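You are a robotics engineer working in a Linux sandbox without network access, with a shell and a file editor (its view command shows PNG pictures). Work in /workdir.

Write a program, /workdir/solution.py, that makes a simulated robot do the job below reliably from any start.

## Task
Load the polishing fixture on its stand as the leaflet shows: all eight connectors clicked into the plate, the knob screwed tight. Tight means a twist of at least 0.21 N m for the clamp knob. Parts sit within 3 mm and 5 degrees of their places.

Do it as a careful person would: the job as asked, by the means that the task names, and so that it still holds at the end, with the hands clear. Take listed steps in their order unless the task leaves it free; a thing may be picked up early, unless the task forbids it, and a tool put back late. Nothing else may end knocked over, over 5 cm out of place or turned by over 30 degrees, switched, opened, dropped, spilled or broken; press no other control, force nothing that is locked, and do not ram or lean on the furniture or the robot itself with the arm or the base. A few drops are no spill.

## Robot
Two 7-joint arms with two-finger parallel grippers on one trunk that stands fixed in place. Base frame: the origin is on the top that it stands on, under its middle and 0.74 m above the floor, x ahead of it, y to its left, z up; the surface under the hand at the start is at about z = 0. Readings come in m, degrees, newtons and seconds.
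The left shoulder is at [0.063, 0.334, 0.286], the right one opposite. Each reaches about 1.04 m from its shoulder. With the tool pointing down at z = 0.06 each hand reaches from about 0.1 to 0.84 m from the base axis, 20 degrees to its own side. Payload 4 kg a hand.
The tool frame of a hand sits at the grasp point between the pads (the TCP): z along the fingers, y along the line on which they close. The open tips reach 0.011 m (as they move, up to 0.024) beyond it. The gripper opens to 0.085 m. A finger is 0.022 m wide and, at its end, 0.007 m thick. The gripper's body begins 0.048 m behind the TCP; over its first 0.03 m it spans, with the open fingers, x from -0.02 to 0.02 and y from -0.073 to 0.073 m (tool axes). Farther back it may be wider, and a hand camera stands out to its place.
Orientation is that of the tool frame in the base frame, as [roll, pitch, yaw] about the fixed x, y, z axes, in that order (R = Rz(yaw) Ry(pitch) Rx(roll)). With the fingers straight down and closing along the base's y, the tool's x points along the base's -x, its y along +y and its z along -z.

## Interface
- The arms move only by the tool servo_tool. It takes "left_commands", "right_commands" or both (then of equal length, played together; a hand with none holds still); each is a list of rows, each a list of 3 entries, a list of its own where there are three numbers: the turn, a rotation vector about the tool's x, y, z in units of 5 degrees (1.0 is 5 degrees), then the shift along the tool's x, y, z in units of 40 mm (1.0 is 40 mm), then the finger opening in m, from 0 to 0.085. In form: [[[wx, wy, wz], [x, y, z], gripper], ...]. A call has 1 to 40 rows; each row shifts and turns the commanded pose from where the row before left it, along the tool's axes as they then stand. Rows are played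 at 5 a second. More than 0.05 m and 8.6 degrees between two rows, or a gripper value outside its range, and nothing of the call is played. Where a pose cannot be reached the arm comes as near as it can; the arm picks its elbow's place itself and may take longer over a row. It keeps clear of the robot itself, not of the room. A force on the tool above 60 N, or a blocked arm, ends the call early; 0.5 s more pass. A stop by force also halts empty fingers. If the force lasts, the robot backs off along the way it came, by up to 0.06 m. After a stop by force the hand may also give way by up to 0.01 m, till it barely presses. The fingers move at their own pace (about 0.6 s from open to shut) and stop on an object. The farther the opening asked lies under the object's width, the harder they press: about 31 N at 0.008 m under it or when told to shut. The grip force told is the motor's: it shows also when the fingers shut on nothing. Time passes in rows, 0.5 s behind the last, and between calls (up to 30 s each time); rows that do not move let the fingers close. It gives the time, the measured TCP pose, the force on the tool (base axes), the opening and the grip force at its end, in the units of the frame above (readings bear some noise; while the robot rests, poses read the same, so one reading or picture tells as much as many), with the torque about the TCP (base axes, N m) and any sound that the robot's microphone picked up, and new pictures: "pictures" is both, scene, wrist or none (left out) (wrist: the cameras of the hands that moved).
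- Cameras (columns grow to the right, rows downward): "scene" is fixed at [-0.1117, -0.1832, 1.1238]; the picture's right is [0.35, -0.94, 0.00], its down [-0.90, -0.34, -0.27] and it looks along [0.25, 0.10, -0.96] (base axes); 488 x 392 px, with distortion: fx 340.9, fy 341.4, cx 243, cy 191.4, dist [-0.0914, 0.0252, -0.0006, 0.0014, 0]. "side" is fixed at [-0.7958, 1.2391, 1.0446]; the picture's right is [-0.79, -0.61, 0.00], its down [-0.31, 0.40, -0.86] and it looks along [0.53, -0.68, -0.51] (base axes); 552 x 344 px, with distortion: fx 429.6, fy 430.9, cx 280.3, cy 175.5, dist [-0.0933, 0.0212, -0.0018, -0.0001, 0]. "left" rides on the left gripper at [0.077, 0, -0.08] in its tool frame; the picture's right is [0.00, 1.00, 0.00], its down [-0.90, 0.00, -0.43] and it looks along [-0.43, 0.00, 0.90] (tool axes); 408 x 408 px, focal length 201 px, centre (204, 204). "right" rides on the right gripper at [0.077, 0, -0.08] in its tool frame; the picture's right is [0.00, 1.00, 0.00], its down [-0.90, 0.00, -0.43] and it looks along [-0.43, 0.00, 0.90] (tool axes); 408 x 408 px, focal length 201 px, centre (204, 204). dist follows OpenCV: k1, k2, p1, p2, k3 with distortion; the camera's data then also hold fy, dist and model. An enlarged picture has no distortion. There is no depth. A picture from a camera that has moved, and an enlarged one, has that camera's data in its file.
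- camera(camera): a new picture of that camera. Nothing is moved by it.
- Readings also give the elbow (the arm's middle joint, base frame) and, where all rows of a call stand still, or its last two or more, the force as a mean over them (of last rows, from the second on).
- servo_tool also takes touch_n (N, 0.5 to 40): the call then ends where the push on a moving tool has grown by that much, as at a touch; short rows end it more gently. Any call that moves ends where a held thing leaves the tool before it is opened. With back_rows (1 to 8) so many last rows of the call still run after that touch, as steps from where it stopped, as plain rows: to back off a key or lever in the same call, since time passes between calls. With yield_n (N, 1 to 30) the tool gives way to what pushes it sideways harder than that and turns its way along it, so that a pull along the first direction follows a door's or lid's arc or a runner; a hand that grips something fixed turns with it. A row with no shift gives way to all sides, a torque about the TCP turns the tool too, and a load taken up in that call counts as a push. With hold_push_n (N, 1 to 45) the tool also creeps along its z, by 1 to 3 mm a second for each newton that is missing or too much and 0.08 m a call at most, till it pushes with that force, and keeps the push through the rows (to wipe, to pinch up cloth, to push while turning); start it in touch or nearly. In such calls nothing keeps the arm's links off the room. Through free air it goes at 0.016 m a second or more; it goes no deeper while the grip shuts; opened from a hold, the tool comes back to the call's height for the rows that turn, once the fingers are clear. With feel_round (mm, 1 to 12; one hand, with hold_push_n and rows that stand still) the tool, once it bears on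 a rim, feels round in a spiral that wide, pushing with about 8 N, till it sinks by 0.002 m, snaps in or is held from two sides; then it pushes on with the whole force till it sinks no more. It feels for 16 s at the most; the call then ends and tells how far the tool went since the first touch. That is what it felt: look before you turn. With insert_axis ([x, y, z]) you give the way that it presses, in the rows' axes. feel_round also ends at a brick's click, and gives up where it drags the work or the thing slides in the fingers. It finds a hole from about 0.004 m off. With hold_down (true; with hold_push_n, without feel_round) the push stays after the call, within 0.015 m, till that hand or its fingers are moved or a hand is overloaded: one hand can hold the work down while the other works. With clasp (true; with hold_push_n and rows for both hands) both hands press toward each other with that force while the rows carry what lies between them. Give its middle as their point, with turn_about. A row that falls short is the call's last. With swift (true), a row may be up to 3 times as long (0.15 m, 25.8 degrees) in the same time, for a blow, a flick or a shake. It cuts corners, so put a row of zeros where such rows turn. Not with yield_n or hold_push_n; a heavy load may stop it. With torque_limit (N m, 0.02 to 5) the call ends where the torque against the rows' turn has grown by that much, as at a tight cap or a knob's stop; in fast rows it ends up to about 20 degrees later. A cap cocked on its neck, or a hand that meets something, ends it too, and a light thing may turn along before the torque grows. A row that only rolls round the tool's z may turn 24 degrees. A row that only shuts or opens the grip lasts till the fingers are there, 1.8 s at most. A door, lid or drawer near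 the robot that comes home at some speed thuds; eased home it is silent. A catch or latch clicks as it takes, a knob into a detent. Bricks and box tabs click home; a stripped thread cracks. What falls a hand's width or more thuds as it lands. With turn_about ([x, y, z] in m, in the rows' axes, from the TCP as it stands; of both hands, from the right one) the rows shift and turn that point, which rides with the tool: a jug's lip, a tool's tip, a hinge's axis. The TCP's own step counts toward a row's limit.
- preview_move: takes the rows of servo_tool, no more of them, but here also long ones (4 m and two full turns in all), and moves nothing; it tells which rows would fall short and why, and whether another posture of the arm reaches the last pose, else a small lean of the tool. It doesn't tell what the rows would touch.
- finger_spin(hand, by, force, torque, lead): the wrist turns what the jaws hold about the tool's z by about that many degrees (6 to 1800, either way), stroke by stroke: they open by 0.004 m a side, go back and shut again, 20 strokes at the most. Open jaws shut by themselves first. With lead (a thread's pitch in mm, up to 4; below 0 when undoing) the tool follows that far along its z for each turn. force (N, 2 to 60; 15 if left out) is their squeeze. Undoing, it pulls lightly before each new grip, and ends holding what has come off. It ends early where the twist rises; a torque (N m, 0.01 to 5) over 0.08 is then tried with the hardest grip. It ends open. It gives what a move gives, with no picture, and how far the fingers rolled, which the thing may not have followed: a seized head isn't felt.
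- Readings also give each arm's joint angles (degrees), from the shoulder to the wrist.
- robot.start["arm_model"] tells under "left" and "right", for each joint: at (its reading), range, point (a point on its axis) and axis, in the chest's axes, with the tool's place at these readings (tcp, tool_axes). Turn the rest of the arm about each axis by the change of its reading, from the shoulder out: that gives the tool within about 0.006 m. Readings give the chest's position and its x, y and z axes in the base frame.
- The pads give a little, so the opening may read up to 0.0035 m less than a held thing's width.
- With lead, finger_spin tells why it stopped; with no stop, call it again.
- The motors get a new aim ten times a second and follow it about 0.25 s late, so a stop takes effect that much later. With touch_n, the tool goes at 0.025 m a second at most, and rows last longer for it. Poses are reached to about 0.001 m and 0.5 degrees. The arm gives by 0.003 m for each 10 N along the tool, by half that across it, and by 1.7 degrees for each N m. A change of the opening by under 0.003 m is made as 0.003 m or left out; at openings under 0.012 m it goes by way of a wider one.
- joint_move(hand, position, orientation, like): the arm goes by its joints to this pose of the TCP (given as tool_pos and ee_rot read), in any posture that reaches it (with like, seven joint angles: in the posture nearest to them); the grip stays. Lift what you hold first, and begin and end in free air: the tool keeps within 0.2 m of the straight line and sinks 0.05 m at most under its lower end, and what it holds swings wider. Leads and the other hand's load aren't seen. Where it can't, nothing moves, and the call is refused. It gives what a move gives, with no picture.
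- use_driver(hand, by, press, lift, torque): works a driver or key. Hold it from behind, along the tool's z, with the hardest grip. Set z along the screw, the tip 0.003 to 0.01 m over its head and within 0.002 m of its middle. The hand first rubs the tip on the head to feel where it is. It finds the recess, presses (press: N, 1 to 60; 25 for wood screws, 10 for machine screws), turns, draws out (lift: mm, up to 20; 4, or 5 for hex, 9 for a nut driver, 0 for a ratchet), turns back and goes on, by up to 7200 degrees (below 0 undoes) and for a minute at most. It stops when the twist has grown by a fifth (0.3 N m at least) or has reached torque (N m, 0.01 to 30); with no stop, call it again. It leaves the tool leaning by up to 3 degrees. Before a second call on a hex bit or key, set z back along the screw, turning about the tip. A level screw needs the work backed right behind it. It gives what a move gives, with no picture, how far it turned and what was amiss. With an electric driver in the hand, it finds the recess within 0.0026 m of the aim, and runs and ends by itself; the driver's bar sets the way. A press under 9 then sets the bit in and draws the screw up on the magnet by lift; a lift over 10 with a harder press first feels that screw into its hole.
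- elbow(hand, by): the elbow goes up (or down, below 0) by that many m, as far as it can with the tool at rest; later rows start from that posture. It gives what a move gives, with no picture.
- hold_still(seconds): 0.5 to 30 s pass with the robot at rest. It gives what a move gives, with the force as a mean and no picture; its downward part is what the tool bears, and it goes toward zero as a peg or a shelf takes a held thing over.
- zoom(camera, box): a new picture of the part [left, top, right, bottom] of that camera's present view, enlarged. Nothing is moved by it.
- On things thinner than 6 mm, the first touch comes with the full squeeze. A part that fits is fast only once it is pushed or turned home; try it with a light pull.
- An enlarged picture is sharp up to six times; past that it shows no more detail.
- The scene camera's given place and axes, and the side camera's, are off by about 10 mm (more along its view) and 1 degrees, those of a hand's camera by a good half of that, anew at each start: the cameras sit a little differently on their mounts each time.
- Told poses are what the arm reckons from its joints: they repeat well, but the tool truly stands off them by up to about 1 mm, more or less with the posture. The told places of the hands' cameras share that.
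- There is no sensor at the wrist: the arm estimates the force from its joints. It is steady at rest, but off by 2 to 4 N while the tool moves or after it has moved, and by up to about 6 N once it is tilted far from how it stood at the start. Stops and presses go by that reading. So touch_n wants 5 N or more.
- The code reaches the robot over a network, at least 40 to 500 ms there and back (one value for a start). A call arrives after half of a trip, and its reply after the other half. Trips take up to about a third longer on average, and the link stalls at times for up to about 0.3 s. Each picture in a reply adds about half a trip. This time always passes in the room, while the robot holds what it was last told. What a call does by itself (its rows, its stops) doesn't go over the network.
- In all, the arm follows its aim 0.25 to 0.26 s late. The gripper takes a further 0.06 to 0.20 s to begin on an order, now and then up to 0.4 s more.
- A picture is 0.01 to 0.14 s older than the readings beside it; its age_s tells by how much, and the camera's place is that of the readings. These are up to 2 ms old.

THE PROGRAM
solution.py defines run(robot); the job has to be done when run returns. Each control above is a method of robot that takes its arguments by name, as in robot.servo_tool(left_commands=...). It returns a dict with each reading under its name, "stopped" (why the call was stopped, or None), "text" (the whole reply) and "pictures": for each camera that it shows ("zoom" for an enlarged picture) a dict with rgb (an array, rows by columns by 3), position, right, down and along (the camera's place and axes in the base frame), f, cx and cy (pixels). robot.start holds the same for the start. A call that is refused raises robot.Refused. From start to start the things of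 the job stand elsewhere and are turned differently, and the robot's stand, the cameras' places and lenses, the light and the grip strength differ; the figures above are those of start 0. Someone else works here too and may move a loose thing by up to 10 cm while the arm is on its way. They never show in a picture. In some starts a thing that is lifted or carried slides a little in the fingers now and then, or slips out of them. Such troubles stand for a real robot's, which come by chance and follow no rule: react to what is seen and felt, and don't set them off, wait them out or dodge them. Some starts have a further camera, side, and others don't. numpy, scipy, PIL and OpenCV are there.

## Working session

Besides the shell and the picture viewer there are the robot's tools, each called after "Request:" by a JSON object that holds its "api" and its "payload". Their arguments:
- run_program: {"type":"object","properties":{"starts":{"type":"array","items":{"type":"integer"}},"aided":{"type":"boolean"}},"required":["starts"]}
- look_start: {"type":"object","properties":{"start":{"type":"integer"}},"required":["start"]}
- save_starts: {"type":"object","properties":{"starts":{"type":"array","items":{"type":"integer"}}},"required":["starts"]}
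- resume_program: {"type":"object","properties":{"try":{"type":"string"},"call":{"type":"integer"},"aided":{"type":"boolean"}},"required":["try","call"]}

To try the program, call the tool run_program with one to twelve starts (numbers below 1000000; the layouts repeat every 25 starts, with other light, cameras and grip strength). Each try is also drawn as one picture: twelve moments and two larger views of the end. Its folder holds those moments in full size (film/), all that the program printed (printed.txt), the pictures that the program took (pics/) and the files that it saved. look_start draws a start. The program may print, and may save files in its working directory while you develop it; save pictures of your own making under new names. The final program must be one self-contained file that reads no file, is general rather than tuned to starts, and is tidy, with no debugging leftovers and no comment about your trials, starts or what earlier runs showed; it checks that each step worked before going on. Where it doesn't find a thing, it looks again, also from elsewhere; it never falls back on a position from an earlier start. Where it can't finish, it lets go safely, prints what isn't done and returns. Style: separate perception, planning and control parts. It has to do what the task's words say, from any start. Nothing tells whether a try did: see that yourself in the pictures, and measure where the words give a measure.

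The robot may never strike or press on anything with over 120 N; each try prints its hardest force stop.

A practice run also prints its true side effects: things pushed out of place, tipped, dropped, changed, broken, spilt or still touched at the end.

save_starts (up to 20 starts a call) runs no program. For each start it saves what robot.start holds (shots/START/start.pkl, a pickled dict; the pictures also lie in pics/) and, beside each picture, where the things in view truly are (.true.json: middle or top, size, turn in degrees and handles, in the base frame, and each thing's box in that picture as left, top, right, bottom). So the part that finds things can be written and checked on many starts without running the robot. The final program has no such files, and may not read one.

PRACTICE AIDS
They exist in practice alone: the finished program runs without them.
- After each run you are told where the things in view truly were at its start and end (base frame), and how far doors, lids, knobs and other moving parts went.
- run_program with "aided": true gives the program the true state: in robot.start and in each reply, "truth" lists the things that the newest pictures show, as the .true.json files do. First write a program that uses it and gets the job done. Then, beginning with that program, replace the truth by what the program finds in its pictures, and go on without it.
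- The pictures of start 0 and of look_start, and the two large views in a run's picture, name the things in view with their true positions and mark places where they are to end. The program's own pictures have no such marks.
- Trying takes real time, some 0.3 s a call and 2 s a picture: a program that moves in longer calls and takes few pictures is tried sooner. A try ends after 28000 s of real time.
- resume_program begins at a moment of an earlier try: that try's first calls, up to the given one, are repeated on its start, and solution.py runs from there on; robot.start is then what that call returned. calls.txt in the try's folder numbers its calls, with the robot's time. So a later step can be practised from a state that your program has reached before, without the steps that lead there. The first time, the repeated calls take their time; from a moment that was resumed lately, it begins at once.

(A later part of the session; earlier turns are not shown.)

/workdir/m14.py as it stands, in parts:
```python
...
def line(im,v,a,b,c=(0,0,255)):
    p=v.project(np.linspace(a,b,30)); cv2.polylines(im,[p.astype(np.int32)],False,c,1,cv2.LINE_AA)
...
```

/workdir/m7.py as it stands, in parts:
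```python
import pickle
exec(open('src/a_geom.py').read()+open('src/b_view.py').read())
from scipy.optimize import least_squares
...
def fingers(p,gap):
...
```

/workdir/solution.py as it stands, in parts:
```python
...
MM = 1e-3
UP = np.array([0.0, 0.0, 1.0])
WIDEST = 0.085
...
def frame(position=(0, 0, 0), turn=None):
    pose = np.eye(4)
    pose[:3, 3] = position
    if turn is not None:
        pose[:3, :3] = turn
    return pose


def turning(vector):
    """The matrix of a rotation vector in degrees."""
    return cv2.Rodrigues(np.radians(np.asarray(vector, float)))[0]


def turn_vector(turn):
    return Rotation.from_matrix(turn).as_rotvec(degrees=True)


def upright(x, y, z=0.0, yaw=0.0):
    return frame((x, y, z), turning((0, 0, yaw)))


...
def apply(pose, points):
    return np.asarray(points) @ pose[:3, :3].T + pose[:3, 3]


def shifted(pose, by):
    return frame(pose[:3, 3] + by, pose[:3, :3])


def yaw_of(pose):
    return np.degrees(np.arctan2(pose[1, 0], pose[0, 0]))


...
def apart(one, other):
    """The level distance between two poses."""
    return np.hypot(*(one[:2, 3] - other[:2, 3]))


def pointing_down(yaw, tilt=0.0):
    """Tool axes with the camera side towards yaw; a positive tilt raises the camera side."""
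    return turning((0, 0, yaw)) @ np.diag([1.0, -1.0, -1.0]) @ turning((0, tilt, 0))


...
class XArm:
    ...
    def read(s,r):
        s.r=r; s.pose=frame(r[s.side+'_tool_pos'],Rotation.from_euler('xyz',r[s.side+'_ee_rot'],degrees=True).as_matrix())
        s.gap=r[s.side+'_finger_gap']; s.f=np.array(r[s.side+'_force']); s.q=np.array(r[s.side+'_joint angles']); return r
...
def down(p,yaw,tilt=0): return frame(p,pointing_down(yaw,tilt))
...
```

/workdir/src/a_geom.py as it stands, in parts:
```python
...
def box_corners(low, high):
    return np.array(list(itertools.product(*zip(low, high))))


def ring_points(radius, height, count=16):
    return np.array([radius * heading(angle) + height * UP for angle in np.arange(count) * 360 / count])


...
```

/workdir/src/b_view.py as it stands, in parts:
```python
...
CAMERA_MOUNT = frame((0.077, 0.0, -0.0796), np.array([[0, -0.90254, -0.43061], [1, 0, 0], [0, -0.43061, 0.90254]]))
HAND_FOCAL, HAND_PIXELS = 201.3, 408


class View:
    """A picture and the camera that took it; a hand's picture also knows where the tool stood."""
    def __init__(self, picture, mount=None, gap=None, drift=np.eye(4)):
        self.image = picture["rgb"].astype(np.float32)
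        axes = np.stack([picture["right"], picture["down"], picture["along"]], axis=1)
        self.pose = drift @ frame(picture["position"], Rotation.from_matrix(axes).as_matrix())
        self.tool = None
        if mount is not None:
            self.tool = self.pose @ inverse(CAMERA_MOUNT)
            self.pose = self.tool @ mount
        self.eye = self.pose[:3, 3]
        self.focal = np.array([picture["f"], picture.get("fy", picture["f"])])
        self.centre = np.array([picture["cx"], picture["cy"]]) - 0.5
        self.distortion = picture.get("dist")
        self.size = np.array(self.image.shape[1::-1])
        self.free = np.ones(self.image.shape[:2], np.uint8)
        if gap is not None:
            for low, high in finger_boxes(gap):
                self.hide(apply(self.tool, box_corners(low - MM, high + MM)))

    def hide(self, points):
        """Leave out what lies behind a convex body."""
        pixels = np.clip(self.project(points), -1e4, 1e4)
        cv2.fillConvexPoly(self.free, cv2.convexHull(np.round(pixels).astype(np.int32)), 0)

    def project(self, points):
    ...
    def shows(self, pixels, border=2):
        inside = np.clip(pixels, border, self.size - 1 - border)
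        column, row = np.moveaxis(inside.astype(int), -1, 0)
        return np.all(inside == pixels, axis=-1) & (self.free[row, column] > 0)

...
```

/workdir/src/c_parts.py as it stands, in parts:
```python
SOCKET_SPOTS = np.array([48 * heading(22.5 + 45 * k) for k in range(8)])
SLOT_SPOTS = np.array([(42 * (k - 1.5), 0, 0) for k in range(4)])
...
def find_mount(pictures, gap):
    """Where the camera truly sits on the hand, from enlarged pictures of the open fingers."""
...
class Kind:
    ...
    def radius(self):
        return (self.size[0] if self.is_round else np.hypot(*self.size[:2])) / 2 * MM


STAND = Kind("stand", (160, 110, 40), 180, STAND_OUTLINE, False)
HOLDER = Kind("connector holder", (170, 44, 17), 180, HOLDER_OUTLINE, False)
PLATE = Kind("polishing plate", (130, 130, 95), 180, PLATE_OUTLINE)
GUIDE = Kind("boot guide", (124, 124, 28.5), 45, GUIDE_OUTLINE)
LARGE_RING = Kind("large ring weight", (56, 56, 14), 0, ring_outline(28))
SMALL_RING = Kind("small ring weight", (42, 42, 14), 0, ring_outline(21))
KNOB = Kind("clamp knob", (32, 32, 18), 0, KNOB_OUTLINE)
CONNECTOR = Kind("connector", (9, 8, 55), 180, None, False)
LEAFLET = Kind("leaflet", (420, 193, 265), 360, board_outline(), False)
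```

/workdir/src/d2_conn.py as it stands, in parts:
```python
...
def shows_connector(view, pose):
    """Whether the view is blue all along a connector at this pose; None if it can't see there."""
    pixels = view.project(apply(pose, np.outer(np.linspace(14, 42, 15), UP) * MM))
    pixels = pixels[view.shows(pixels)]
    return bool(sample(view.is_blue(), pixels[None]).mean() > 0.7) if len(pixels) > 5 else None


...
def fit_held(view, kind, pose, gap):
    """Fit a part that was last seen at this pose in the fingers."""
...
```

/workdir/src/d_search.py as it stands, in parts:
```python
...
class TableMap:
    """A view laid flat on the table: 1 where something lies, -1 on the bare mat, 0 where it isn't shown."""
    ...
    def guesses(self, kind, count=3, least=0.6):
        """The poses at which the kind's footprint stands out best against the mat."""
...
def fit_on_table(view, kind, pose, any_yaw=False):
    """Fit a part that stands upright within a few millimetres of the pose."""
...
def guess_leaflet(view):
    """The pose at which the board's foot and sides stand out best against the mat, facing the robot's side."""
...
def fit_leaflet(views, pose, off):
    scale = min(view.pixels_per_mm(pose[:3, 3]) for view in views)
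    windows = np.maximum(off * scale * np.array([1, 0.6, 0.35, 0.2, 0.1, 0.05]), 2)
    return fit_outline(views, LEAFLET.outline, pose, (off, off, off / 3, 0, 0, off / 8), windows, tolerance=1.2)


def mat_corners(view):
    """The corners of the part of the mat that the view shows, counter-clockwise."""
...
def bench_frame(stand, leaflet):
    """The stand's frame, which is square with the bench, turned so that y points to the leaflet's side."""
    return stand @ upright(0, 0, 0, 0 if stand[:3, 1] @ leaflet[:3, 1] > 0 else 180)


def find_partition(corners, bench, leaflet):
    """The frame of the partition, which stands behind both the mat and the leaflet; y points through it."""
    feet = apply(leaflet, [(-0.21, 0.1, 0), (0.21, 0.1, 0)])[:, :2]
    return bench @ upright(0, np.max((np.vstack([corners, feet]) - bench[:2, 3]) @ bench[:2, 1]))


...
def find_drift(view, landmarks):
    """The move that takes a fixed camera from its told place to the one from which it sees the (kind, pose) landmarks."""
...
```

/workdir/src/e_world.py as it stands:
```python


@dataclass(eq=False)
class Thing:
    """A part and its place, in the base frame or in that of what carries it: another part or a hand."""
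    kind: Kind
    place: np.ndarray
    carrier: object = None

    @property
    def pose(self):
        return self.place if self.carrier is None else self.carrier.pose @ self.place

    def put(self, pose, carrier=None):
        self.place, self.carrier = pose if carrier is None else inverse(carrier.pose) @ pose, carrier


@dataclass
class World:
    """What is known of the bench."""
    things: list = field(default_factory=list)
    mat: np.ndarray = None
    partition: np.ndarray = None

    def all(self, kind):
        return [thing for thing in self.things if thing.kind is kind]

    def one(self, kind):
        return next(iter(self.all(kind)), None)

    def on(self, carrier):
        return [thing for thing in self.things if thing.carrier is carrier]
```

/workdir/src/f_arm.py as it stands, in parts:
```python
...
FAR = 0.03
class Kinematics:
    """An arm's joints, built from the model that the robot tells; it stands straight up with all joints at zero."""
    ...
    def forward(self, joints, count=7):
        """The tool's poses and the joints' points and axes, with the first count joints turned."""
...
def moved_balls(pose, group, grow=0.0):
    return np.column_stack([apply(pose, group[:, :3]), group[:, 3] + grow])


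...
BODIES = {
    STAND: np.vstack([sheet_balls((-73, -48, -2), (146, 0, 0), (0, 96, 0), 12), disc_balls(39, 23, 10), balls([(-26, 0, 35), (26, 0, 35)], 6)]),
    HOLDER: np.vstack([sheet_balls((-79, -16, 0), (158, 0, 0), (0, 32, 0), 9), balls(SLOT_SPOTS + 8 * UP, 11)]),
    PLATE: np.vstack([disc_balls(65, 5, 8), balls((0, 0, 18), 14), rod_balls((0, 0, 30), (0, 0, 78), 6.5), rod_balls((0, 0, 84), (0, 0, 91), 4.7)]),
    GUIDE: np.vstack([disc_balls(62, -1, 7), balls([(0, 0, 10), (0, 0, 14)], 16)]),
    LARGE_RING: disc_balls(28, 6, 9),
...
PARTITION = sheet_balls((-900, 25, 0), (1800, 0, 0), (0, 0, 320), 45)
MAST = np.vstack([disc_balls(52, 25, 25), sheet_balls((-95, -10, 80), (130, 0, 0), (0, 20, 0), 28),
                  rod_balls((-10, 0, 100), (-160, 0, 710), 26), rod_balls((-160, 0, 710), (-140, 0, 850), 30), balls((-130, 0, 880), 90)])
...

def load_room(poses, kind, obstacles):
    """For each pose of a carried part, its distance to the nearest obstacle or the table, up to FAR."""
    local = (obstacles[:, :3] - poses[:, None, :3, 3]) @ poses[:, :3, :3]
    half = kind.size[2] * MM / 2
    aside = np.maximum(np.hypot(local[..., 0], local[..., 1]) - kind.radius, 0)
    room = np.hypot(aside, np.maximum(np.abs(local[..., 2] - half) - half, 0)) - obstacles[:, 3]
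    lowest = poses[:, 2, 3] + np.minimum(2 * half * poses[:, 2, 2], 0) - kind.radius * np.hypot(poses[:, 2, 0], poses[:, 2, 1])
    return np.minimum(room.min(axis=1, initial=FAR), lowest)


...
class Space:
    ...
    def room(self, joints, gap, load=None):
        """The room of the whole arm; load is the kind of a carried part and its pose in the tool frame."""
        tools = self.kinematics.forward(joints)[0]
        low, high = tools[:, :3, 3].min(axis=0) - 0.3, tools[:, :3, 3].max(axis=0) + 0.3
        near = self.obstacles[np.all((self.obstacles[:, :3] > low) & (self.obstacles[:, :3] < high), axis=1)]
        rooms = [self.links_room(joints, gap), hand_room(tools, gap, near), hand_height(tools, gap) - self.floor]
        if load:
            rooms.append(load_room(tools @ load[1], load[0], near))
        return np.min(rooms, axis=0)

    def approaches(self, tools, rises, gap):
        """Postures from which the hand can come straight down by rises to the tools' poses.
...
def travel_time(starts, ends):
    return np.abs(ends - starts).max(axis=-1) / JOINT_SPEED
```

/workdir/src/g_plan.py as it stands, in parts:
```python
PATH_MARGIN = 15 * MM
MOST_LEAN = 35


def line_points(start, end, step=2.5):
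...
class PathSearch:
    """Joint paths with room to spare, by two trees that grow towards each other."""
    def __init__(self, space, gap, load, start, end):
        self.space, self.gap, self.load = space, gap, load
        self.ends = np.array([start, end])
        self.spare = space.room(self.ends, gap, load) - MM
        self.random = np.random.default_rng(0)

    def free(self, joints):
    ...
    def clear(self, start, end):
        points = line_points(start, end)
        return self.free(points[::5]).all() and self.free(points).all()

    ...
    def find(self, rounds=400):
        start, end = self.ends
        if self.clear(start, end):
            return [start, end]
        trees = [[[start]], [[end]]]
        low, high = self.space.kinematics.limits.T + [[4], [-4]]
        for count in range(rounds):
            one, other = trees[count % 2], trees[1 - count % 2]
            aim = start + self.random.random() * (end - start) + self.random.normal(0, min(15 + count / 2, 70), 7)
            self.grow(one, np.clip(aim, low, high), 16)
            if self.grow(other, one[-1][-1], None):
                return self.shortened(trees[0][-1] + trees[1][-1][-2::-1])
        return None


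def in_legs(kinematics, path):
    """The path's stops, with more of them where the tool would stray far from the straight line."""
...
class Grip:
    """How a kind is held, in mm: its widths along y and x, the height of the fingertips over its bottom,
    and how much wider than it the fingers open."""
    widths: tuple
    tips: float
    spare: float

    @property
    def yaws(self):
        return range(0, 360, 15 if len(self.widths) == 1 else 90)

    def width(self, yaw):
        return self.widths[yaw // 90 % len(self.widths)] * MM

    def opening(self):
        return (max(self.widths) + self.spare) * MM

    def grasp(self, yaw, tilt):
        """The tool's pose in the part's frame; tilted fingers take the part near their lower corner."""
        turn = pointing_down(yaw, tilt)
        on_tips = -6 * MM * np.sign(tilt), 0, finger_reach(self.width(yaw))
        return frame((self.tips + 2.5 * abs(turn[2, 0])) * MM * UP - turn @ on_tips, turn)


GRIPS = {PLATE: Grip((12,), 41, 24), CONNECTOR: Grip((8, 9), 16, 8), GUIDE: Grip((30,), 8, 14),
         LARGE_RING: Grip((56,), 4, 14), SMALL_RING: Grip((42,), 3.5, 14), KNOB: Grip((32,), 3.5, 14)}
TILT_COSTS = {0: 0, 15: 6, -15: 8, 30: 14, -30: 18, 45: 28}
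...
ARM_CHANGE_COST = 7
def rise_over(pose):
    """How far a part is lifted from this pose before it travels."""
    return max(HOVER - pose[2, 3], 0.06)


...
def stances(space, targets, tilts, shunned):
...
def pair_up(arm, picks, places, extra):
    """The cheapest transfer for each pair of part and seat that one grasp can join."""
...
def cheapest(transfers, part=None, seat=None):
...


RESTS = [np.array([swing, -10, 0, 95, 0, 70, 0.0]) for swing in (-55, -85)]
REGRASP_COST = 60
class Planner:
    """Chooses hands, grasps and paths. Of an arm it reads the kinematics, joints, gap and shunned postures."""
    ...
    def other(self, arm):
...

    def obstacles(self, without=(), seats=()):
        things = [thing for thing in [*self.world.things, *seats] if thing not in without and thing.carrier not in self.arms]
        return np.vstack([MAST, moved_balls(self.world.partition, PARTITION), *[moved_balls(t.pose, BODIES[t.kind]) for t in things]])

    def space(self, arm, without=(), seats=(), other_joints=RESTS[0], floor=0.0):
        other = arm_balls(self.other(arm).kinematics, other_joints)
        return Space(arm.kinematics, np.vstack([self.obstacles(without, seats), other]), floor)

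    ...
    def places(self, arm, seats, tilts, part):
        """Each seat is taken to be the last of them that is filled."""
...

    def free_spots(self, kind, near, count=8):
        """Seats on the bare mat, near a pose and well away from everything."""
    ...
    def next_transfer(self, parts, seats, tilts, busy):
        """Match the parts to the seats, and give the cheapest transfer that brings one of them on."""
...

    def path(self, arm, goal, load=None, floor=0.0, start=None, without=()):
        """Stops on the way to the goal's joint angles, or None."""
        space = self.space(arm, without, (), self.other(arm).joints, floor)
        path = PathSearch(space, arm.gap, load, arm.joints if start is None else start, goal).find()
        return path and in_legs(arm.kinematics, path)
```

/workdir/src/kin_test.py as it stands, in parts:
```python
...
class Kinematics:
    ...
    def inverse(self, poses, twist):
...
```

```bash
cd /workdir && python3 - <<'EOF'
p='src/b_view.py'; s=open(p).read()
s=s.replace("        self.eye = self.pose[:3, 3]\n","")
s=s.replace("    def hide(self, points):","    @property\n    def eye(self):\n        return self.pose[:3, 3]\n\n    def hide(self, points):")
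s=s.replace("HAND_FOCAL, HAND_PIXELS = 201.3, 408\n","")
open(p,'w').write(s)

p='src/e_world.py'; s=open(p).read()
s=s.replace('''    """What is known of the bench."""
    things: list = field(default_factory=list)
''','''    """What is known of the bench: the things whose places are known, and those that are still to be found."""
    things: list = field(default_factory=list)
    lost: list = field(default_factory=list)
''')
s+='''
    def lose(self, thing):
        self.things.remove(thing)
        self.lost.append(thing)

    def find(self, thing, pose, carrier=None):
        thing.put(pose, carrier)
        self.lost.remove(thing)
        self.things.append(thing)
'''
open(p,'w').write(s)

p='src/c_parts.py'; s=open(p).read()
s=s.replace('''        return (self.size[0] if self.is_round else np.hypot(*self.size[:2])) / 2 * MM
''','''        return (self.size[0] if self.is_round else np.hypot(*self.size[:2])) / 2 * MM

    def hull(self, grow=0.0):
        """Points that enclose the part, with grow mm to spare."""
        length, width, height = np.add(self.size, (2 * grow, 2 * grow, grow))
        if self.name == "polishing plate":
            return np.vstack([ring_points(length / 2, 0), ring_points(length / 2, 13), ring_points(6 + grow, height)]) * MM
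        if self.is_round:
            return np.vstack([ring_points(length / 2, 0), ring_points(length / 2, min(height, 18) if length < 100 else 4)]) * MM
        return box_corners((-length / 2, -width / 2, -grow), (length / 2, width / 2, height)) * MM
''')
open(p,'w').write(s)

p='src/g_plan.py'; s=open(p).read()
s=s.replace("RESTS = [np.array([swing, -10, 0, 95, 0, 70, 0.0]) for swing in (-55, -85)]","REST = np.array([-55, -10, 0, 95, 0, 70, 0.0])").replace("RESTS[0]","REST")
s=s.replace("        self.random = np.random.default_rng(0)\n","").replace("self.random.","DICE.").replace("MOST_LEAN = 35\n","MOST_LEAN = 35\nDICE = np.random.default_rng(0)\n")
s=s.replace('''        things = [thing for thing in [*self.world.things, *seats] if thing not in without and thing.carrier not in self.arms]
        return np.vstack([MAST, moved_balls(self.world.partition, PARTITION), *[moved_balls(t.pose, BODIES[t.kind]) for t in things]])
''','''        things = [thing for thing in [*self.world.things, *seats] if thing not in without and thing.carrier not in self.arms]
        walls = [] if self.world.partition is None else [moved_balls(self.world.partition, PARTITION)]
        return np.vstack([MAST, *walls, *[moved_balls(thing.pose, BODIES[thing.kind]) for thing in things]])
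''')
a=s.index("    def path(self")
s=s[:a]+'''    def onward(self, arm, held, seats, tilts):
        """The cheapest way to set down a part that is held in this stance: in a seat, or else on a free spot."""
        part, here = held.target, [replace(held, joints=arm.joints)]
        transfer = cheapest(pair_up(arm, here, self.places(arm, seats, [held.tilt], part), 0)) if seats and held.tilt in tilts else None
        spots = [] if transfer else self.free_spots(part.kind, upright(*part.pose[:2, 3]))
        return transfer or spots and cheapest(pair_up(arm, here, stances(self.space(arm), spots, [held.tilt], arm.shunned), 0))

    def floor(self):
        """How high the hand travels: over all parts, and over everything while the bench isn't known."""
        return 0.35 if self.world.partition is None else 0.105

    def viewpoint(self, point, busy):
        """An arm and joint angles from which its camera looks down on the point, or None."""
        turns = [pointing_down(yaw, tilt) for yaw in range(0, 360, 30) for tilt in (0, 20, -15)]
        heights = self.floor() + np.array([0.17, 0.27])
        sights = [(turn, turn @ CAMERA_MOUNT[:3, 2], height) for turn in turns for height in heights]
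        tools = np.array([frame(point - sight * height / -sight[2] - turn @ CAMERA_MOUNT[:3, 3], turn) for turn, sight, height in sights])
        best = np.inf, None
        for arm in self.arms:
            costs, joints = self.space(arm, floor=self.floor() + 0.02).approaches(tools, np.zeros(len(tools)), arm.gap)
            costs += travel_time(arm.joints, joints) + ARM_CHANGE_COST * (arm is not busy)
            for posture in arm.shunned:
                costs[np.abs(joints - posture).max(axis=2) < 20] = np.inf
            if costs.min() < best[0]:
                best = costs.min(), (arm, joints[np.unravel_index(costs.argmin(), costs.shape)])
        return best[1]

    def path(self, arm, goal):
        """Stops on the way to the goal's joint angles, or None."""
        load = next(((thing.kind, thing.place) for thing in self.world.on(arm)), None)
        space = self.space(arm, other_joints=self.other(arm).joints, floor=self.floor())
        path = PathSearch(space, arm.gap, load, arm.joints, goal).find()
        return path and in_legs(arm.kinematics, path)
'''
open(p,'w').write(s)

p='src/f_arm.py'; s=open(p).read()
s=s.replace("def load_room(poses, kind, obstacles):","def load_room(poses, kind, obstacles, floor):").replace("or the table, up","or the floor, up").replace("initial=FAR), lowest)","initial=FAR), lowest - floor)").replace("load[0], near))","load[0], near, self.floor))")
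open(p,'w').write(s)
EOF
cat > src/h_control.py <<'EOF'


# ======================================================================================================
# Control
# ======================================================================================================

class Setback(Exception):
    """Something didn't work out; the step may be tried again."""


class Camera:
    """The scene camera, or the camera of an arm."""

    def __init__(self, robot, name, arm=None):
        self.robot, self.name, self.arm = robot, name, arm
        self.lens = View(robot.start["pictures"][name])
        self.mount, self.drift = CAMERA_MOUNT, np.eye(4)

    def view(self, picture):
        return View(picture, self.mount, self.arm.gap) if self.arm else View(picture, drift=self.drift)

    def enlarge(self, low, high):
        return self.robot.zoom(camera=self.name, box=[int(edge) for edge in (*low, *high)])["pictures"]["zoom"]

    def look(self, points=None):
        """A new view: the whole picture, or the part of it that shows these points."""
        if points is None:
            return self.view(self.robot.camera(camera=self.name)["pictures"][self.name])
        lens = copy.copy(self.lens)
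        lens.pose = self.arm.pose @ self.mount if self.arm else self.drift @ lens.pose
        pixels = np.clip(lens.project(points), 0, lens.size)
        half = np.clip(np.max(np.ptp(pixels, axis=0) / lens.size), 1 / 6, 1) * lens.size / 2
        centre = np.clip((pixels.min(axis=0) + pixels.max(axis=0)) / 2, half, lens.size - half)
        return self.view(self.enlarge(centre - half, centre + half))

    def calibrate(self):
        """Find the camera's true place on the hand from the open fingers."""
        for _ in range(2):
            mount, score = find_mount([self.enlarge((left, 220), (left + 120, 340)) for left in (30, 258)], self.arm.gap)
            if score > 0.7:
                self.mount = mount
                return


class Arm:
    """One arm: its last readings and the moves that it can make."""

    def __init__(self, robot, side):
        self.robot, self.side = robot, side
        chest = frame(robot.start["chest position"], np.transpose(robot.start["chest axes"]))
        self.kinematics = Kinematics(robot.start["arm_model"][side], chest)
        self.camera = Camera(robot, side, self)
        self.shunned, self.opening = [], WIDEST
        self.note(robot.start)

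    def note(self, reply):
        turn = Rotation.from_euler("xyz", reply[f"{self.side}_ee_rot"], degrees=True).as_matrix()
        self.pose = frame(reply[f"{self.side}_tool_pos"], turn)
        self.joints, self.gap = np.array(reply[f"{self.side}_joint angles"], float), reply[f"{self.side}_finger_gap"]
        self.force, self.torque = np.array(reply[f"{self.side}_force"]), np.array(reply[f"{self.side}_torque"])
        self.stopped, self.text = reply.get("stopped"), reply.get("text", "")
        self.heard = " ".join(line for line in self.text.splitlines() if line.startswith("heard"))

    def rows(self, start, targets, step):
        rows = []
        for target in targets:
            turn, shift = turn_vector(start[:3, :3].T @ target[:3, :3]), target[:3, 3] - start[:3, 3]
            count = int(max(np.linalg.norm(shift) / step, np.linalg.norm(turn) / 6)) + 1
            for index in range(count):
                axes = start[:3, :3] @ turning(turn * index / count)
                rows.append([(turn / count / 5).tolist(), (shift @ axes / count / 0.04).tolist(), float(self.opening)])
            start = target
        return rows

    def play(self, rows, **options):
        for first in range(0, len(rows), 40):
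            try:
                self.note(self.robot.servo_tool(**{f"{self.side}_commands": rows[first:first + 40]}, pictures="none", **options))
            except self.robot.Refused as refusal:
                raise Setback(f"a move was refused: {refusal}") from refusal
            if self.stopped:
                break

    def move(self, *targets, step=0.02, aim=None, **options):
        """Go straight through the targets. aim is the last commanded pose, where the hand presses and stands off it."""
        self.play(self.rows(self.pose if aim is None else aim, targets, step), **options)

    def stand(self, rows=2, **options):
        self.play([[[0, 0, 0], [0, 0, 0], float(self.opening)]] * rows, **options)

    def set_fingers(self, opening):
        self.opening = opening
        self.stand()

    def can_reach(self, *targets):
        rows = self.rows(self.pose, targets, 0.03)[:40]
        return "fall short" not in self.robot.preview_move(**{f"{self.side}_commands": rows})["text"]

    def jump(self, joints):
        """Go straight to these joint angles."""
        pose = self.kinematics.forward(joints[None])[0][0]
        orientation = Rotation.from_matrix(pose[:3, :3]).as_euler("xyz", degrees=True)
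        try:
            self.note(self.robot.joint_move(hand=self.side, position=pose[:3, 3].tolist(), orientation=orientation.tolist(), like=joints.tolist()))
        except self.robot.Refused as refusal:
            raise Setback(f"a joint move was refused: {refusal}") from refusal
        if self.stopped or np.abs(self.joints - joints).max() > 25:
            raise Setback(f"the {self.side} arm didn't arrive: {self.stopped}")

    def spin(self, by, **options):
        self.note(self.robot.finger_spin(hand=self.side, by=by, **options))
        self.opening = self.gap


class Pilot:
    """Moves one arm at a time across the bench, while the other rests out of its way."""

    def __init__(self, planner):
        self.planner, self.busy = planner, None

    def follow(self, arm, goal):
        try:
            stops = self.planner.path(arm, goal)
            if not stops:
                raise Setback(f"the {arm.side} arm has no free path")
            for joints in stops:
                arm.jump(joints)
        except Setback:
            arm.shunned.append(goal)
            raise

    def rest(self, arm):
        if np.abs(arm.joints - REST).max() > 15:
            self.follow(arm, REST)

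    def travel(self, arm, goal):
        self.rest(self.planner.other(arm))
        self.busy = arm
        if np.abs(arm.joints - goal).max() > 3:
            self.follow(arm, goal)
EOF
cat > src/i_job.py <<'EOF'


# ======================================================================================================
# The job
# ======================================================================================================

STACK = {PLATE: 0.030, GUIDE: 0.058, LARGE_RING: 0.0865, SMALL_RING: 0.1005, KNOB: 0.1145}
SURE = 0.62


class Lookout:
    """Keeps the world up to date by taking views."""

    def __init__(self, robot, world, pilot):
        self.world, self.pilot, self.arms = world, pilot, pilot.planner.arms
        self.scene = Camera(robot, "scene")

    def is_free(self, pose, seeker):
        """Whether nothing else that is known lies at this place."""
        others = [thing for thing in self.world.things if thing is not seeker and thing.carrier is None]
        return not any(thing.kind.covers(apply(inverse(thing.pose), pose[:3, 3])) for thing in others)

    def search(self, camera, table, thing):
        """The pose at which an enlarged view confirms the thing on this map, or None."""
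        for guess in table.guesses(thing.kind, 4, 0.5):
            if self.is_free(guess, thing):
                fit = fit_on_table(camera.look(apply(guess, thing.kind.hull(15))), thing.kind, guess, any_yaw=True)
                if fit.score > SURE and fit.seen > 0.5:
                    return fit.pose
        return None

    def scan(self, camera, centre, reach):
        table = TableMap(camera.look(), centre, reach)
        for thing in [thing for thing in self.world.lost if thing.kind.outline]:
            pose = self.search(camera, table, thing)
            if pose is not None:
                self.world.find(thing, pose)

    def learn_bench(self):
        """Register the scene camera on the things found so far, and find the leaflet, the mat and the partition in it."""
        if not self.world.things:
            return
        self.scene.drift = np.eye(4)
        drift, score = find_drift(self.scene.look(), [(thing.kind, thing.pose) for thing in self.world.things])
        if score < 0.4:
            return
        self.scene.drift = drift
        self.scan(self.scene, (0.25, -0.05), 0.7)
        view, stand = self.scene.look(), self.world.one(STAND)
        leaflet = max((fit_leaflet([view], guess, 20) for guess in guess_leaflet(view)), key=lambda fit: fit.score)
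        if stand and leaflet.score > 0.3:
            self.world.things.append(Thing(LEAFLET, leaflet.pose))
            self.world.mat = mat_corners(view)
            self.world.partition = find_partition(self.world.mat, bench_frame(stand.pose, leaflet.pose), leaflet.pose)

    def survey(self):
        self.world.lost += [Thing(kind, np.eye(4)) for kind in (STAND, HOLDER, HOLDER, PLATE, GUIDE, LARGE_RING, SMALL_RING, KNOB)]
        for arm in self.arms:
            arm.camera.calibrate()
            self.scan(arm.camera, (0.25, -0.05), 0.6)
        self.learn_bench()
        self.seek()

    def seek(self, near=None):
        """Look for what is lost: with both arms at rest, then from one place after another."""
        def done():
            return not self.world.lost and self.world.partition is not None

        spots = np.array([(x, y, 0) for x in (0.3, 0.05, 0.52) for y in (-0.1, 0.15, -0.35, 0.4, -0.58)])
        if near is not None:
            spots = np.vstack([near[:3, 3] * (1, 1, 0), spots[np.argsort(np.linalg.norm(spots - near[:3, 3], axis=1))]])
        for index, spot in enumerate(spots):
            if done():
                return
            try:
                if index == (0 if near is None else 1):
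                    for arm in self.arms:
                        self.pilot.rest(arm)
                    self.learn_bench() if self.world.partition is None else self.scan(self.scene, (0.25, -0.05), 0.7)
                viewpoint = not done() and self.pilot.planner.viewpoint(spot, self.pilot.busy)
                if viewpoint:
                    self.pilot.travel(*viewpoint)
                    self.scan(viewpoint[0].camera, spot, 0.3)
                    if self.world.partition is None:
                        self.learn_bench()
            except Setback as setback:
                print(f"While looking around, {setback}.")

    def track(self, view, thing):
        """Correct the place of a thing that should be where it was; tells whether it is."""
        pose = upright(*thing.pose[:2, 3], 0 if thing.carrier is None else STACK[thing.kind], yaw_of(thing.pose))
        fit = fit_on_table(view, thing.kind, pose)
        if fit.score > SURE - 0.1 and fit.seen > 0.12:
            thing.put(fit.pose, thing.carrier)
            return True
        return False

    def check_around(self, arm, centre):
        """Follow the loose things near the hand that somebody has moved; tells whether there were any."""
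        view, moved = arm.camera.look(), False
        for thing in self.world.things:
            if thing.carrier is None and thing.kind not in (STAND, LEAFLET, CONNECTOR) and apart(thing.pose, centre) < 0.25:
                fit = fit_on_table(view, thing.kind, thing.pose)
                if fit.score < 0.4 and np.mean(view.shows(view.project(apply(thing.pose, thing.kind.hull())))) > 0.5:
                    pose = self.search(arm.camera, TableMap(view, thing.pose[:2, 3], 0.12 + thing.kind.radius), thing)
                    if pose is not None:
                        moved |= apart(pose, thing.pose) > 8 * MM
                        thing.put(pose)
        return moved

    def check_part(self, arm, part):
        """Measure a part that is about to be taken."""
        thing = part.carrier if part.kind is CONNECTOR else part
        view = arm.camera.look(apply(thing.pose, thing.kind.hull(10)))
        if not self.track(view, thing):
            self.world.lose(thing)
            raise Setback(f"the {thing.kind.name} isn't where it was")
        if part.kind is CONNECTOR and shows_connector(view, part.pose) is False:
            self.world.lose(part)
            raise Setback("a connector isn't in its slot")

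    def check_hold(self, arm, part, seat):
        """Measure the held part in the fingers, and what it is to be set on."""
        anchor = seat.carrier
        points = [apply(part.pose, part.kind.hull(6)), *([apply(anchor.pose, anchor.kind.hull(5))] if anchor else [])]
        view = arm.camera.look(np.vstack(points))
        fit = fit_held(view, part.kind, part.pose, arm.gap)
        if fit.score > 0.4:
            part.put(fit.pose, arm)
        if anchor:
            view.hide(apply(part.pose, part.kind.hull(2)))
            self.track(view, anchor)


ENTRIES = {PLATE: 10 * MM, CONNECTOR: 10 * MM, GUIDE: 67 * MM, LARGE_RING: 38.5 * MM, SMALL_RING: 24.5 * MM, KNOB: 10.5 * MM}
TOUCH = 9
HARDEST_PUSH = 48
KNOB_LEAD, KNOB_TORQUE = 1.25, 0.32


class Handler:
    """Takes parts and sets them down."""

    def __init__(self, world, pilot, lookout):
        self.world, self.pilot, self.lookout = world, pilot, lookout
        self.held = None

    def descend(self, arm, stance, way):
        """Follow the way down but for its last pose, once the arm is known to reach that."""
        if not arm.can_reach(*way):
            arm.shunned.append(stance.joints)
            raise Setback(f"the {arm.side} arm can't come down in this posture")
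        arm.move(*way[:-1])

    def lift_clear(self, arm, top):
        """Rise straight up, to the height of this pose."""
        arm.move(shifted(arm.pose, max(top[2, 3] - arm.pose[2, 3], 0) * UP))

    def pick(self, arm, stance):
        part, grip = stance.target, GRIPS[stance.target.kind]
        grasp, planned = grip.grasp(stance.yaw, stance.tilt), part.pose
        self.pilot.travel(arm, stance.joints)
        if self.lookout.check_around(arm, planned):
            raise Setback("something was moved")
        self.lookout.check_part(arm, part)
        top, near = rise_over(planned), max(0.07 - planned[2, 3], (part.kind.size[2] + 8) * MM) - grip.tips * MM
        arm.opening = grip.opening()
        above = shifted(part.pose @ grasp, top * UP)
        self.descend(arm, stance, [above, shifted(part.pose @ grasp, near * UP), part.pose @ grasp])
        try:
            self.lookout.check_part(arm, part)
            goal = part.pose @ grasp
            arm.move(shifted(goal, near * UP), goal, step=0.005, touch_n=TOUCH)
            if arm.pose[2, 3] > goal[2, 3] + 2.5 * MM:
                arm.shunned.append(stance.joints)
                raise Setback(f"the fingers met something beside the {part.kind.name}")
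            arm.set_fingers(0.0)
            if not self.holds(arm, stance):
                arm.set_fingers(grip.opening())
                raise Setback(f"the fingers didn't close on the {part.kind.name}")
            part.put(part.pose, arm)
            part.place[1, 3] = inverse(grasp)[1, 3]
            self.held = stance
        finally:
            self.lift_clear(arm, above)

    def holds(self, arm, stance):
        return abs(arm.gap - GRIPS[stance.target.kind].width(stance.yaw)) < 4 * MM

    def check_grip(self, arm):
        if not self.holds(arm, self.held):
            raise Setback(f"the {self.held.target.kind.name} slipped out")

    def place(self, arm, stance):
        part, seat = self.held.target, stance.target
        self.check_grip(arm)
        self.pilot.travel(arm, stance.joints)
        self.check_grip(arm)
        self.lookout.check_hold(arm, part, seat)
        entry = ENTRIES[part.kind] if seat.carrier else 0.0

        def tool_at(height):
            spin = yaw_of(inverse(seat.pose) @ part.pose)
            spin = part.kind.period * round(spin / part.kind.period) if part.kind.period else spin
            return shifted(seat.pose @ upright(0, 0, 0, spin), height * UP) @ inverse(part.place)

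        above = tool_at(rise_over(seat.pose))
        self.descend(arm, stance, [above, tool_at(entry + 14 * MM), tool_at(0)])
        try:
            for _ in range(3):
                self.check_grip(arm)
                self.lookout.check_hold(arm, part, seat)
                off, goal = apart(part.pose, seat.pose), tool_at(0)
                arm.move(tool_at(entry + 4 * MM), step=0.005)
                if off < 1.2 * MM:
                    break
            if apart(arm.pose, goal) > 0.35 * MM:
                arm.move(tool_at(entry + 3 * MM))
            if seat.carrier and part.kind is CONNECTOR:
                self.click_in(arm, goal)
            elif seat.carrier and part.kind is KNOB:
                self.screw_on(arm, goal)
            else:
                self.lower(arm, part, goal)
            arm.set_fingers(GRIPS[part.kind].opening())
            part.put(goal @ part.place, seat.carrier)
            self.held = None
        finally:
            self.lift_clear(arm, above)
        self.check_seat(arm, part)

    def sink(self, arm, goal, force):
        """Go straight down until the force is felt or the goal is passed; gives the height left."""
        arm.move(shifted(arm.pose, (goal[2, 3] - 5 * MM - arm.pose[2, 3]) * UP), step=0.004, touch_n=force)
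        self.check_grip(arm)
        return arm.pose[2, 3] - goal[2, 3]

    def feel_in(self, arm, force):
        arm.stand(hold_push_n=force, feel_round=4, insert_axis=(-arm.pose[2, :3]).tolist())

    def lower(self, arm, part, goal):
        if self.sink(arm, goal, TOUCH) > 2.5 * MM:
            self.feel_in(arm, TOUCH)
            if self.sink(arm, goal, TOUCH + 3) > 2.5 * MM:
                raise Setback(f"the {part.kind.name} doesn't go down")

    def click_in(self, arm, goal):
        left = self.sink(arm, goal, 13)
        if left > 7.5 * MM and "snap" not in arm.heard:
            self.feel_in(arm, 12)
            if arm.pose[2, 3] - goal[2, 3] > 7.5 * MM:
                raise Setback("the connector doesn't find its socket")
        aim, step = arm.pose, 6 * MM
        while "snap" not in arm.heard and arm.force[2] < HARDEST_PUSH and arm.pose[2, 3] > goal[2, 3] - 5 * MM:
            arm.move(shifted(aim, -step * UP), step=0.002, aim=aim)
            aim, step = shifted(aim, -step * UP), 2.5 * MM
            if arm.stopped:
                aim = arm.pose
                break
        clicked = "snap" in arm.heard
        arm.move(arm.pose, step=0.005, aim=aim)
        if not clicked:
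            raise Setback("the connector doesn't click")

    def screw_on(self, arm, goal):
        self.sink(arm, goal, 6)
        for _ in range(4):
            arm.spin(1800, force=15, torque=KNOB_TORQUE, lead=KNOB_LEAD)
            if arm.stopped:
                break

    def check_seat(self, arm, part):
        view = arm.camera.look(apply(part.pose, part.kind.hull(10)))
        if part.kind is CONNECTOR:
            seen = shows_connector(view, part.pose) is not False
        else:
            seen = self.lookout.track(view, part)
        if not seen:
            print(f"The {part.kind.name} isn't seen in its place.")


class Job:
    def __init__(self, robot):
        self.world, self.arms = World(), [Arm(robot, side) for side in ("left", "right")]
        self.planner = Planner(self.world, self.arms)
        self.pilot = Pilot(self.planner)
        self.lookout = Lookout(robot, self.world, self.pilot)
        self.handler = Handler(self.world, self.pilot, self.lookout)

    def fill(self, parts, seats, tilts=tuple(TILT_COSTS)):
        """Bring the parts into the seats, trying again after setbacks."""
        setbacks = 0
        while seats:
            try:
                if self.handler.held:
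                    transfer = self.planner.onward(self.pilot.busy, self.handler.held, seats, tilts)
                else:
                    if self.world.lost:
                        self.lookout.seek(self.world.lost[0].pose)
                    transfer = self.planner.next_transfer(parts, seats, tilts, self.pilot.busy)
                if not transfer:
                    raise Setback(f"no grasp brings the {parts[0].kind.name} on")
                if not self.handler.held:
                    self.handler.pick(transfer.arm, transfer.pick)
                self.handler.place(transfer.arm, transfer.place)
                if transfer.place.target in seats:
                    seats.remove(transfer.place.target)
                    parts.remove(transfer.pick.target)
                    setbacks = 0
                    for arm in self.arms:
                        arm.shunned.clear()
            except Setback as setback:
                setbacks += 1
                print(f"Setback: {setback}.")
                if setbacks > 4 or "slipped" in str(setback):
                    raise

    def run(self):
        world = self.world
        self.lookout.survey()
        stand, plate, guide = world.one(STAND), world.one(PLATE), world.one(GUIDE)
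        for holder in world.all(HOLDER):
            world.things += [Thing(CONNECTOR, frame((spot + 8 * UP) * MM), holder) for spot in SLOT_SPOTS]
        bench = inverse(bench_frame(stand.pose, world.one(LEAFLET).pose))

        def far_first(things):
            return sorted(things, key=lambda thing: -(bench @ thing.pose)[1, 3])

        far, near = far_first(world.all(HOLDER))
        self.fill([plate], [Thing(PLATE, frame(STACK[PLATE] * UP), stand)])
        sockets = far_first([Thing(CONNECTOR, frame((spot + 3 * UP) * MM), plate) for spot in SOCKET_SPOTS])
        self.fill(world.on(far), sockets[:4])
        self.fill(world.on(near), sockets[4:])
        self.fill([guide], [Thing(GUIDE, frame((STACK[GUIDE] - STACK[PLATE]) * UP), plate)])
        for kind in (LARGE_RING, SMALL_RING, KNOB):
            self.fill([world.one(kind)], [Thing(kind, frame((STACK[kind] - STACK[GUIDE]) * UP), guide)], (0,) if kind is KNOB else tuple(TILT_COSTS))
        self.pilot.rest(self.pilot.busy)


def run(robot):
    try:
        Job(robot).run()
    except Setback as setback:
        print(f"Not done: {setback}.")
EOF
python3 - <<'EOF'
p='/workdir/src/c_parts.py'; s=open(p).read()
s=s.replace('''    def hull(self''','''    def covers(self, point):
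        """Whether a point, given in the part's frame, lies over its footprint."""
        return np.hypot(*point[:2]) < self.radius if self.is_round else np.all(np.abs(point[:2]) < np.multiply(self.size[:2], MM / 2))

    def hull(self''')
open(p,'w').write(s)
EOF
cat > debug.py <<'EOF'


# ---- practice only ----
import pickle, traceback, time
np.set_printoptions(precision=2, suppress=True, linewidth=200)
_F = open("debug.txt", "w"); _LOG = []; _N = dict(calls=0, t=0.0, pics=0); _print = print
def _say(*a): _print(f"[{_N['calls']} t{_N['t']:.0f}]", *a, file=_F); _F.flush()
def print(*a): _say("PRINT", *a); _print(*a)
def _d(P): return f"{P[:3,3]/MM} y{yaw_of(P):.1f} l{turn_vector(P[:3,:3]@turning((0,0,-yaw_of(P))))[:2]}"
class _Robot:
    def __init__(s, r): s._r = r; s.start = r.start; s.Refused = r.Refused
    def __getattr__(s, name):
        def call(**k):
            _N["calls"] += 1
            try: r = getattr(s._r, name)(**k)
            except s.Refused as e: _say("REFUSED", name, e); raise
            _N["t"] = r.get("t", _N["t"])
            side = k.get("hand") or next((x[:-9] for x in k if x.endswith("_commands")), None)
            if name == "preview_move":
                if "fall short" in r["text"]: _say("preview", r["text"][:400])
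            elif side:
                extra = [l for l in r["text"].split("\n") if not l.startswith(("left_", "right_", "chest", "t:", "right joints allow", "left joints allow"))]
                opt = {a: b for a, b in k.items() if a not in ("hand", "position", "orientation", "like", "pictures") and not a.endswith("_commands")}
                e = f" dq{np.abs(np.array(r[side+'_joint angles'])-k['like']).max():.0f} q{np.array(r[side+'_joint angles']).round()}" if name == "joint_move" else ""
                _say(f"  {name[:5]} {side[0]} {opt or ''} {np.array(r[side+'_tool_pos'])*1e3} F{np.array(r[side+'_force'])} g{r[side+'_finger_gap']*1e3:.1f}{e}", r["stopped"] or "", extra or "", f"T{r[side+'_torque']}" if name == "finger_spin" else "")
            return r
        return call
def _wrap(owner, name, after=None, before=None):
    f = owner[name] if isinstance(owner, dict) else getattr(owner, name)
    def g(*a, **k):
        if before: before(*a, **k)
        r = f(*a, **k)
        if after: after(r, *a, **k)
        return r
    if isinstance(owner, dict): owner[name] = g
    else: setattr(owner, name, g)
def _view(v, cam, pic):
    _N["pics"] += 1; v.n = _N["pics"]
    _LOG.append(dict(n=v.n, call=_N["calls"], cam=cam.name, mount=cam.mount if cam.arm else None, gap=cam.arm and cam.arm.gap, drift=cam.drift, fits=[],
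                     pic={k: x for k, x in pic.items() if k != "rgb"}, jpg=cv2.imencode(".png", pic["rgb"][..., ::-1])[1].tobytes()))
_wrap(Camera, "view", _view)
def _fit(tag):
    def after(f, view, kind, pose, *a, **k):
        _LOG[view.n - 1]["fits"].append((tag, kind.name, pose, f.pose, f.score))
        if tag == "held": _say(f"  held#{view.n} {kind.name} d{(inverse(view.tool)@f.pose)[:3,3]/MM-(inverse(view.tool)@pose)[:3,3]/MM} r{turn_vector(view.tool[:3,:3].T@f.pose[:3,:3]@pose[:3,:3].T@view.tool[:3,:3])} s{f.score:.2f}/{f.seen:.2f} at {f.pose[:3,3]/MM}")
        elif view.focal[0] > 205 and view.distortion is None or f.score < .5: _say(f"  fit#{view.n} {kind.name} {f.pose[:3,3]/MM} d{(f.pose[:3,3]-pose[:3,3])/MM} y{yaw_of(f.pose):.1f} s{f.score:.2f}/{f.seen:.2f}")
    return after
_wrap(globals(), "fit_on_table", _fit("table")); _wrap(globals(), "fit_held", _fit("held"))
_wrap(globals(), "find_mount", lambda r, *a: _say("mount", round(r[1], 2), (r[0][:3, 3] - CAMERA_MOUNT[:3, 3]) / MM))
_wrap(globals(), "find_drift", lambda r, *a: _say("drift", round(r[1], 2)))
_wrap(Lookout, "survey", lambda r, s: _say("WORLD", [(t.kind.name, t.pose[:2, 3].round(3).tolist(), round(yaw_of(t.pose))) for t in s.world.things], "LOST", [t.kind.name for t in s.world.lost]))
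def _save(): pickle.dump(_LOG, open("log.pkl", "wb"))
_wrap(Handler, "pick", before=lambda s, arm, st: _say("PICK", st.target.kind.name, arm.side, f"y{st.yaw} t{st.tilt} c{st.cost:.0f}", st.target.pose[:3, 3] / MM))
_wrap(Handler, "place", before=lambda s, arm, st: _say("PLACE", st.target.kind.name, arm.side, f"y{st.yaw} t{st.tilt} c{st.cost:.0f}", st.target.pose[:3, 3] / MM, "" if st.target.carrier else "STAGE"))
_run = run
def run(robot):
    try: _run(_Robot(robot))
    except Exception: print(traceback.format_exc())
    finally: _save(); _print("end", _N)
EOF
cat > build.sh <<'EOF'
#!/bin/bash
cd /workdir; cat src/a_*.py src/b_*.py src/c_*.py src/d_*.py src/d2_*.py src/e_*.py src/f_*.py src/g_*.py src/h_*.py src/i_*.py > final.py
if [ "$1" = final ]; then cp final.py solution.py; else cat final.py debug.py $@ > solution.py; fi
python3 -m pyflakes final.py 2>/dev/null; python3 -c "import final" && wc -l final.py
EOF
chmod +x build.sh; rm -f src/kin_test.py; ./build.sh
```

```text
1695 final.py
```

Request:
{"api": "run_program", "payload": {"starts": [0]}}

```text
start 0: the program ran to its end; ended at 26 s after 25 calls; force stops 0; side effects: none; picture: runs/011_start0/film.png
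truly, at the start (base frame, m): polishing plate middle [0.221, 0.239, 0.047], turned 32.0 degrees; boot guide middle [0.197, 0.452, 0.015], turned -12.0 degrees; large ring weight middle [0.296, -0.411, 0.007], turned -36.0 degrees; small ring weight middle [0.011, -0.189, 0.007], turned -132.0 degrees; cured connector middle [0.213, -0.131, 0.036], turned -86.0 degrees; cured connector middle [0.216, -0.173, 0.036], turned -86.0 degrees; cured connector middle [0.219, -0.215, 0.036], turned -86.0 degrees; cured connector middle [0.221, -0.257, 0.036], turned -86.0 degrees; cured connector middle [0.341, -0.121, 0.036], turned -112.0 degrees; cured connector middle [0.326, -0.16, 0.036], turned -112.0 degrees; cured connector middle [0.31, -0.199, 0.036], turned -112.0 degrees; cured connector middle [0.295, -0.238, 0.036], turned -112.0 degrees; clamp knob middle [0.121, -0.059, 0.009], turned -91.0 degrees; leaflet middle [0.509, -0.003, 0.133], turned -93.0 degrees; far connector holder middle [0.318, -0.179, 0.009], turned -112.0 degrees; near connector holder middle [0.217, -0.194, 0.009], turned -86.0 degrees
truly, at the end (base frame, m): polishing plate middle [0.221, 0.239, 0.047], turned 32.0 degrees; boot guide middle [0.197, 0.452, 0.015], turned -12.0 degrees; large ring weight middle [0.296, -0.411, 0.007], turned -36.0 degrees; small ring weight middle [0.011, -0.189, 0.007], turned -132.0 degrees; cured connector middle [0.213, -0.131, 0.036], turned -86.0 degrees; cured connector middle [0.216, -0.173, 0.036], turned -86.0 degrees; cured connector middle [0.219, -0.215, 0.036], turned -86.0 degrees; cured connector middle [0.221, -0.257, 0.036], turned -86.0 degrees; cured connector middle [0.341, -0.121, 0.036], turned -112.0 degrees; cured connector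 middle [0.326, -0.16, 0.036], turned -112.0 degrees; cured connector middle [0.31, -0.199, 0.036], turned -112.0 degrees; cured connector middle [0.295, -0.238, 0.036], turned -112.0 degrees; clamp knob middle [0.121, -0.059, 0.009], turned -91.0 degrees; far connector holder middle [0.318, -0.179, 0.009], turned -112.0 degrees; near connector holder middle [0.217, -0.194, 0.009], turned -86.0 degrees; leaflet middle [0.509, -0.003, 0.133], turned -93.0 degrees
Traceback (most recent call last):
  File "solution.py", line 1752, in run
    try: _run(_Robot(robot))
         ~~~~^^^^^^^^^^^^^^^
  File "solution.py", line 1693, in run
    Job(robot).run()
    ~~~~~~~~~~~~~~^^
  File "solution.py", line 1671, in run
    self.lookout.survey()
    ~~~~~~~~~~~~~~~~~~~^^
  File "solution.py", line 1727, in g
    r = f(*a, **k)
  File "solution.py", line 1413, in survey
    self.seek()
    ~~~~~~~~~^^
  File "solution.py", line 1434, in seek
    self.scan(viewpoint[0].camera, spot, 0.3)
    ~~~~~~~~~^^^^^^^^^^^^^^^^^^^^^^^^^^^^^^^^
  File "solution.py", line 1384, in scan
    table = TableMap(camera.look(), centre, reach)
  File "solution.py", line 462, in __init__
    self.cell, self.slack = cell, (1.5 + 1.2 / view.pixels_per_mm(np.append(centre, 0))) * MM
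                                               ~~~~~~~~~~~~~~~~~~^^^^^^^^^^^^^^^^^^^^^^
  File "solution.py", line 185, in pixels_per_mm
    return self.focal[0] * MM / max((point - self.eye) @ self.pose[:3, 2], 0.01)
                                     ~~~~~~^~~~~~~~~~
ValueError: operands could not be broadcast together with shapes (4,) (3,) 

end {'calls': 25, 't': 25.7, 'pics': 18}
```

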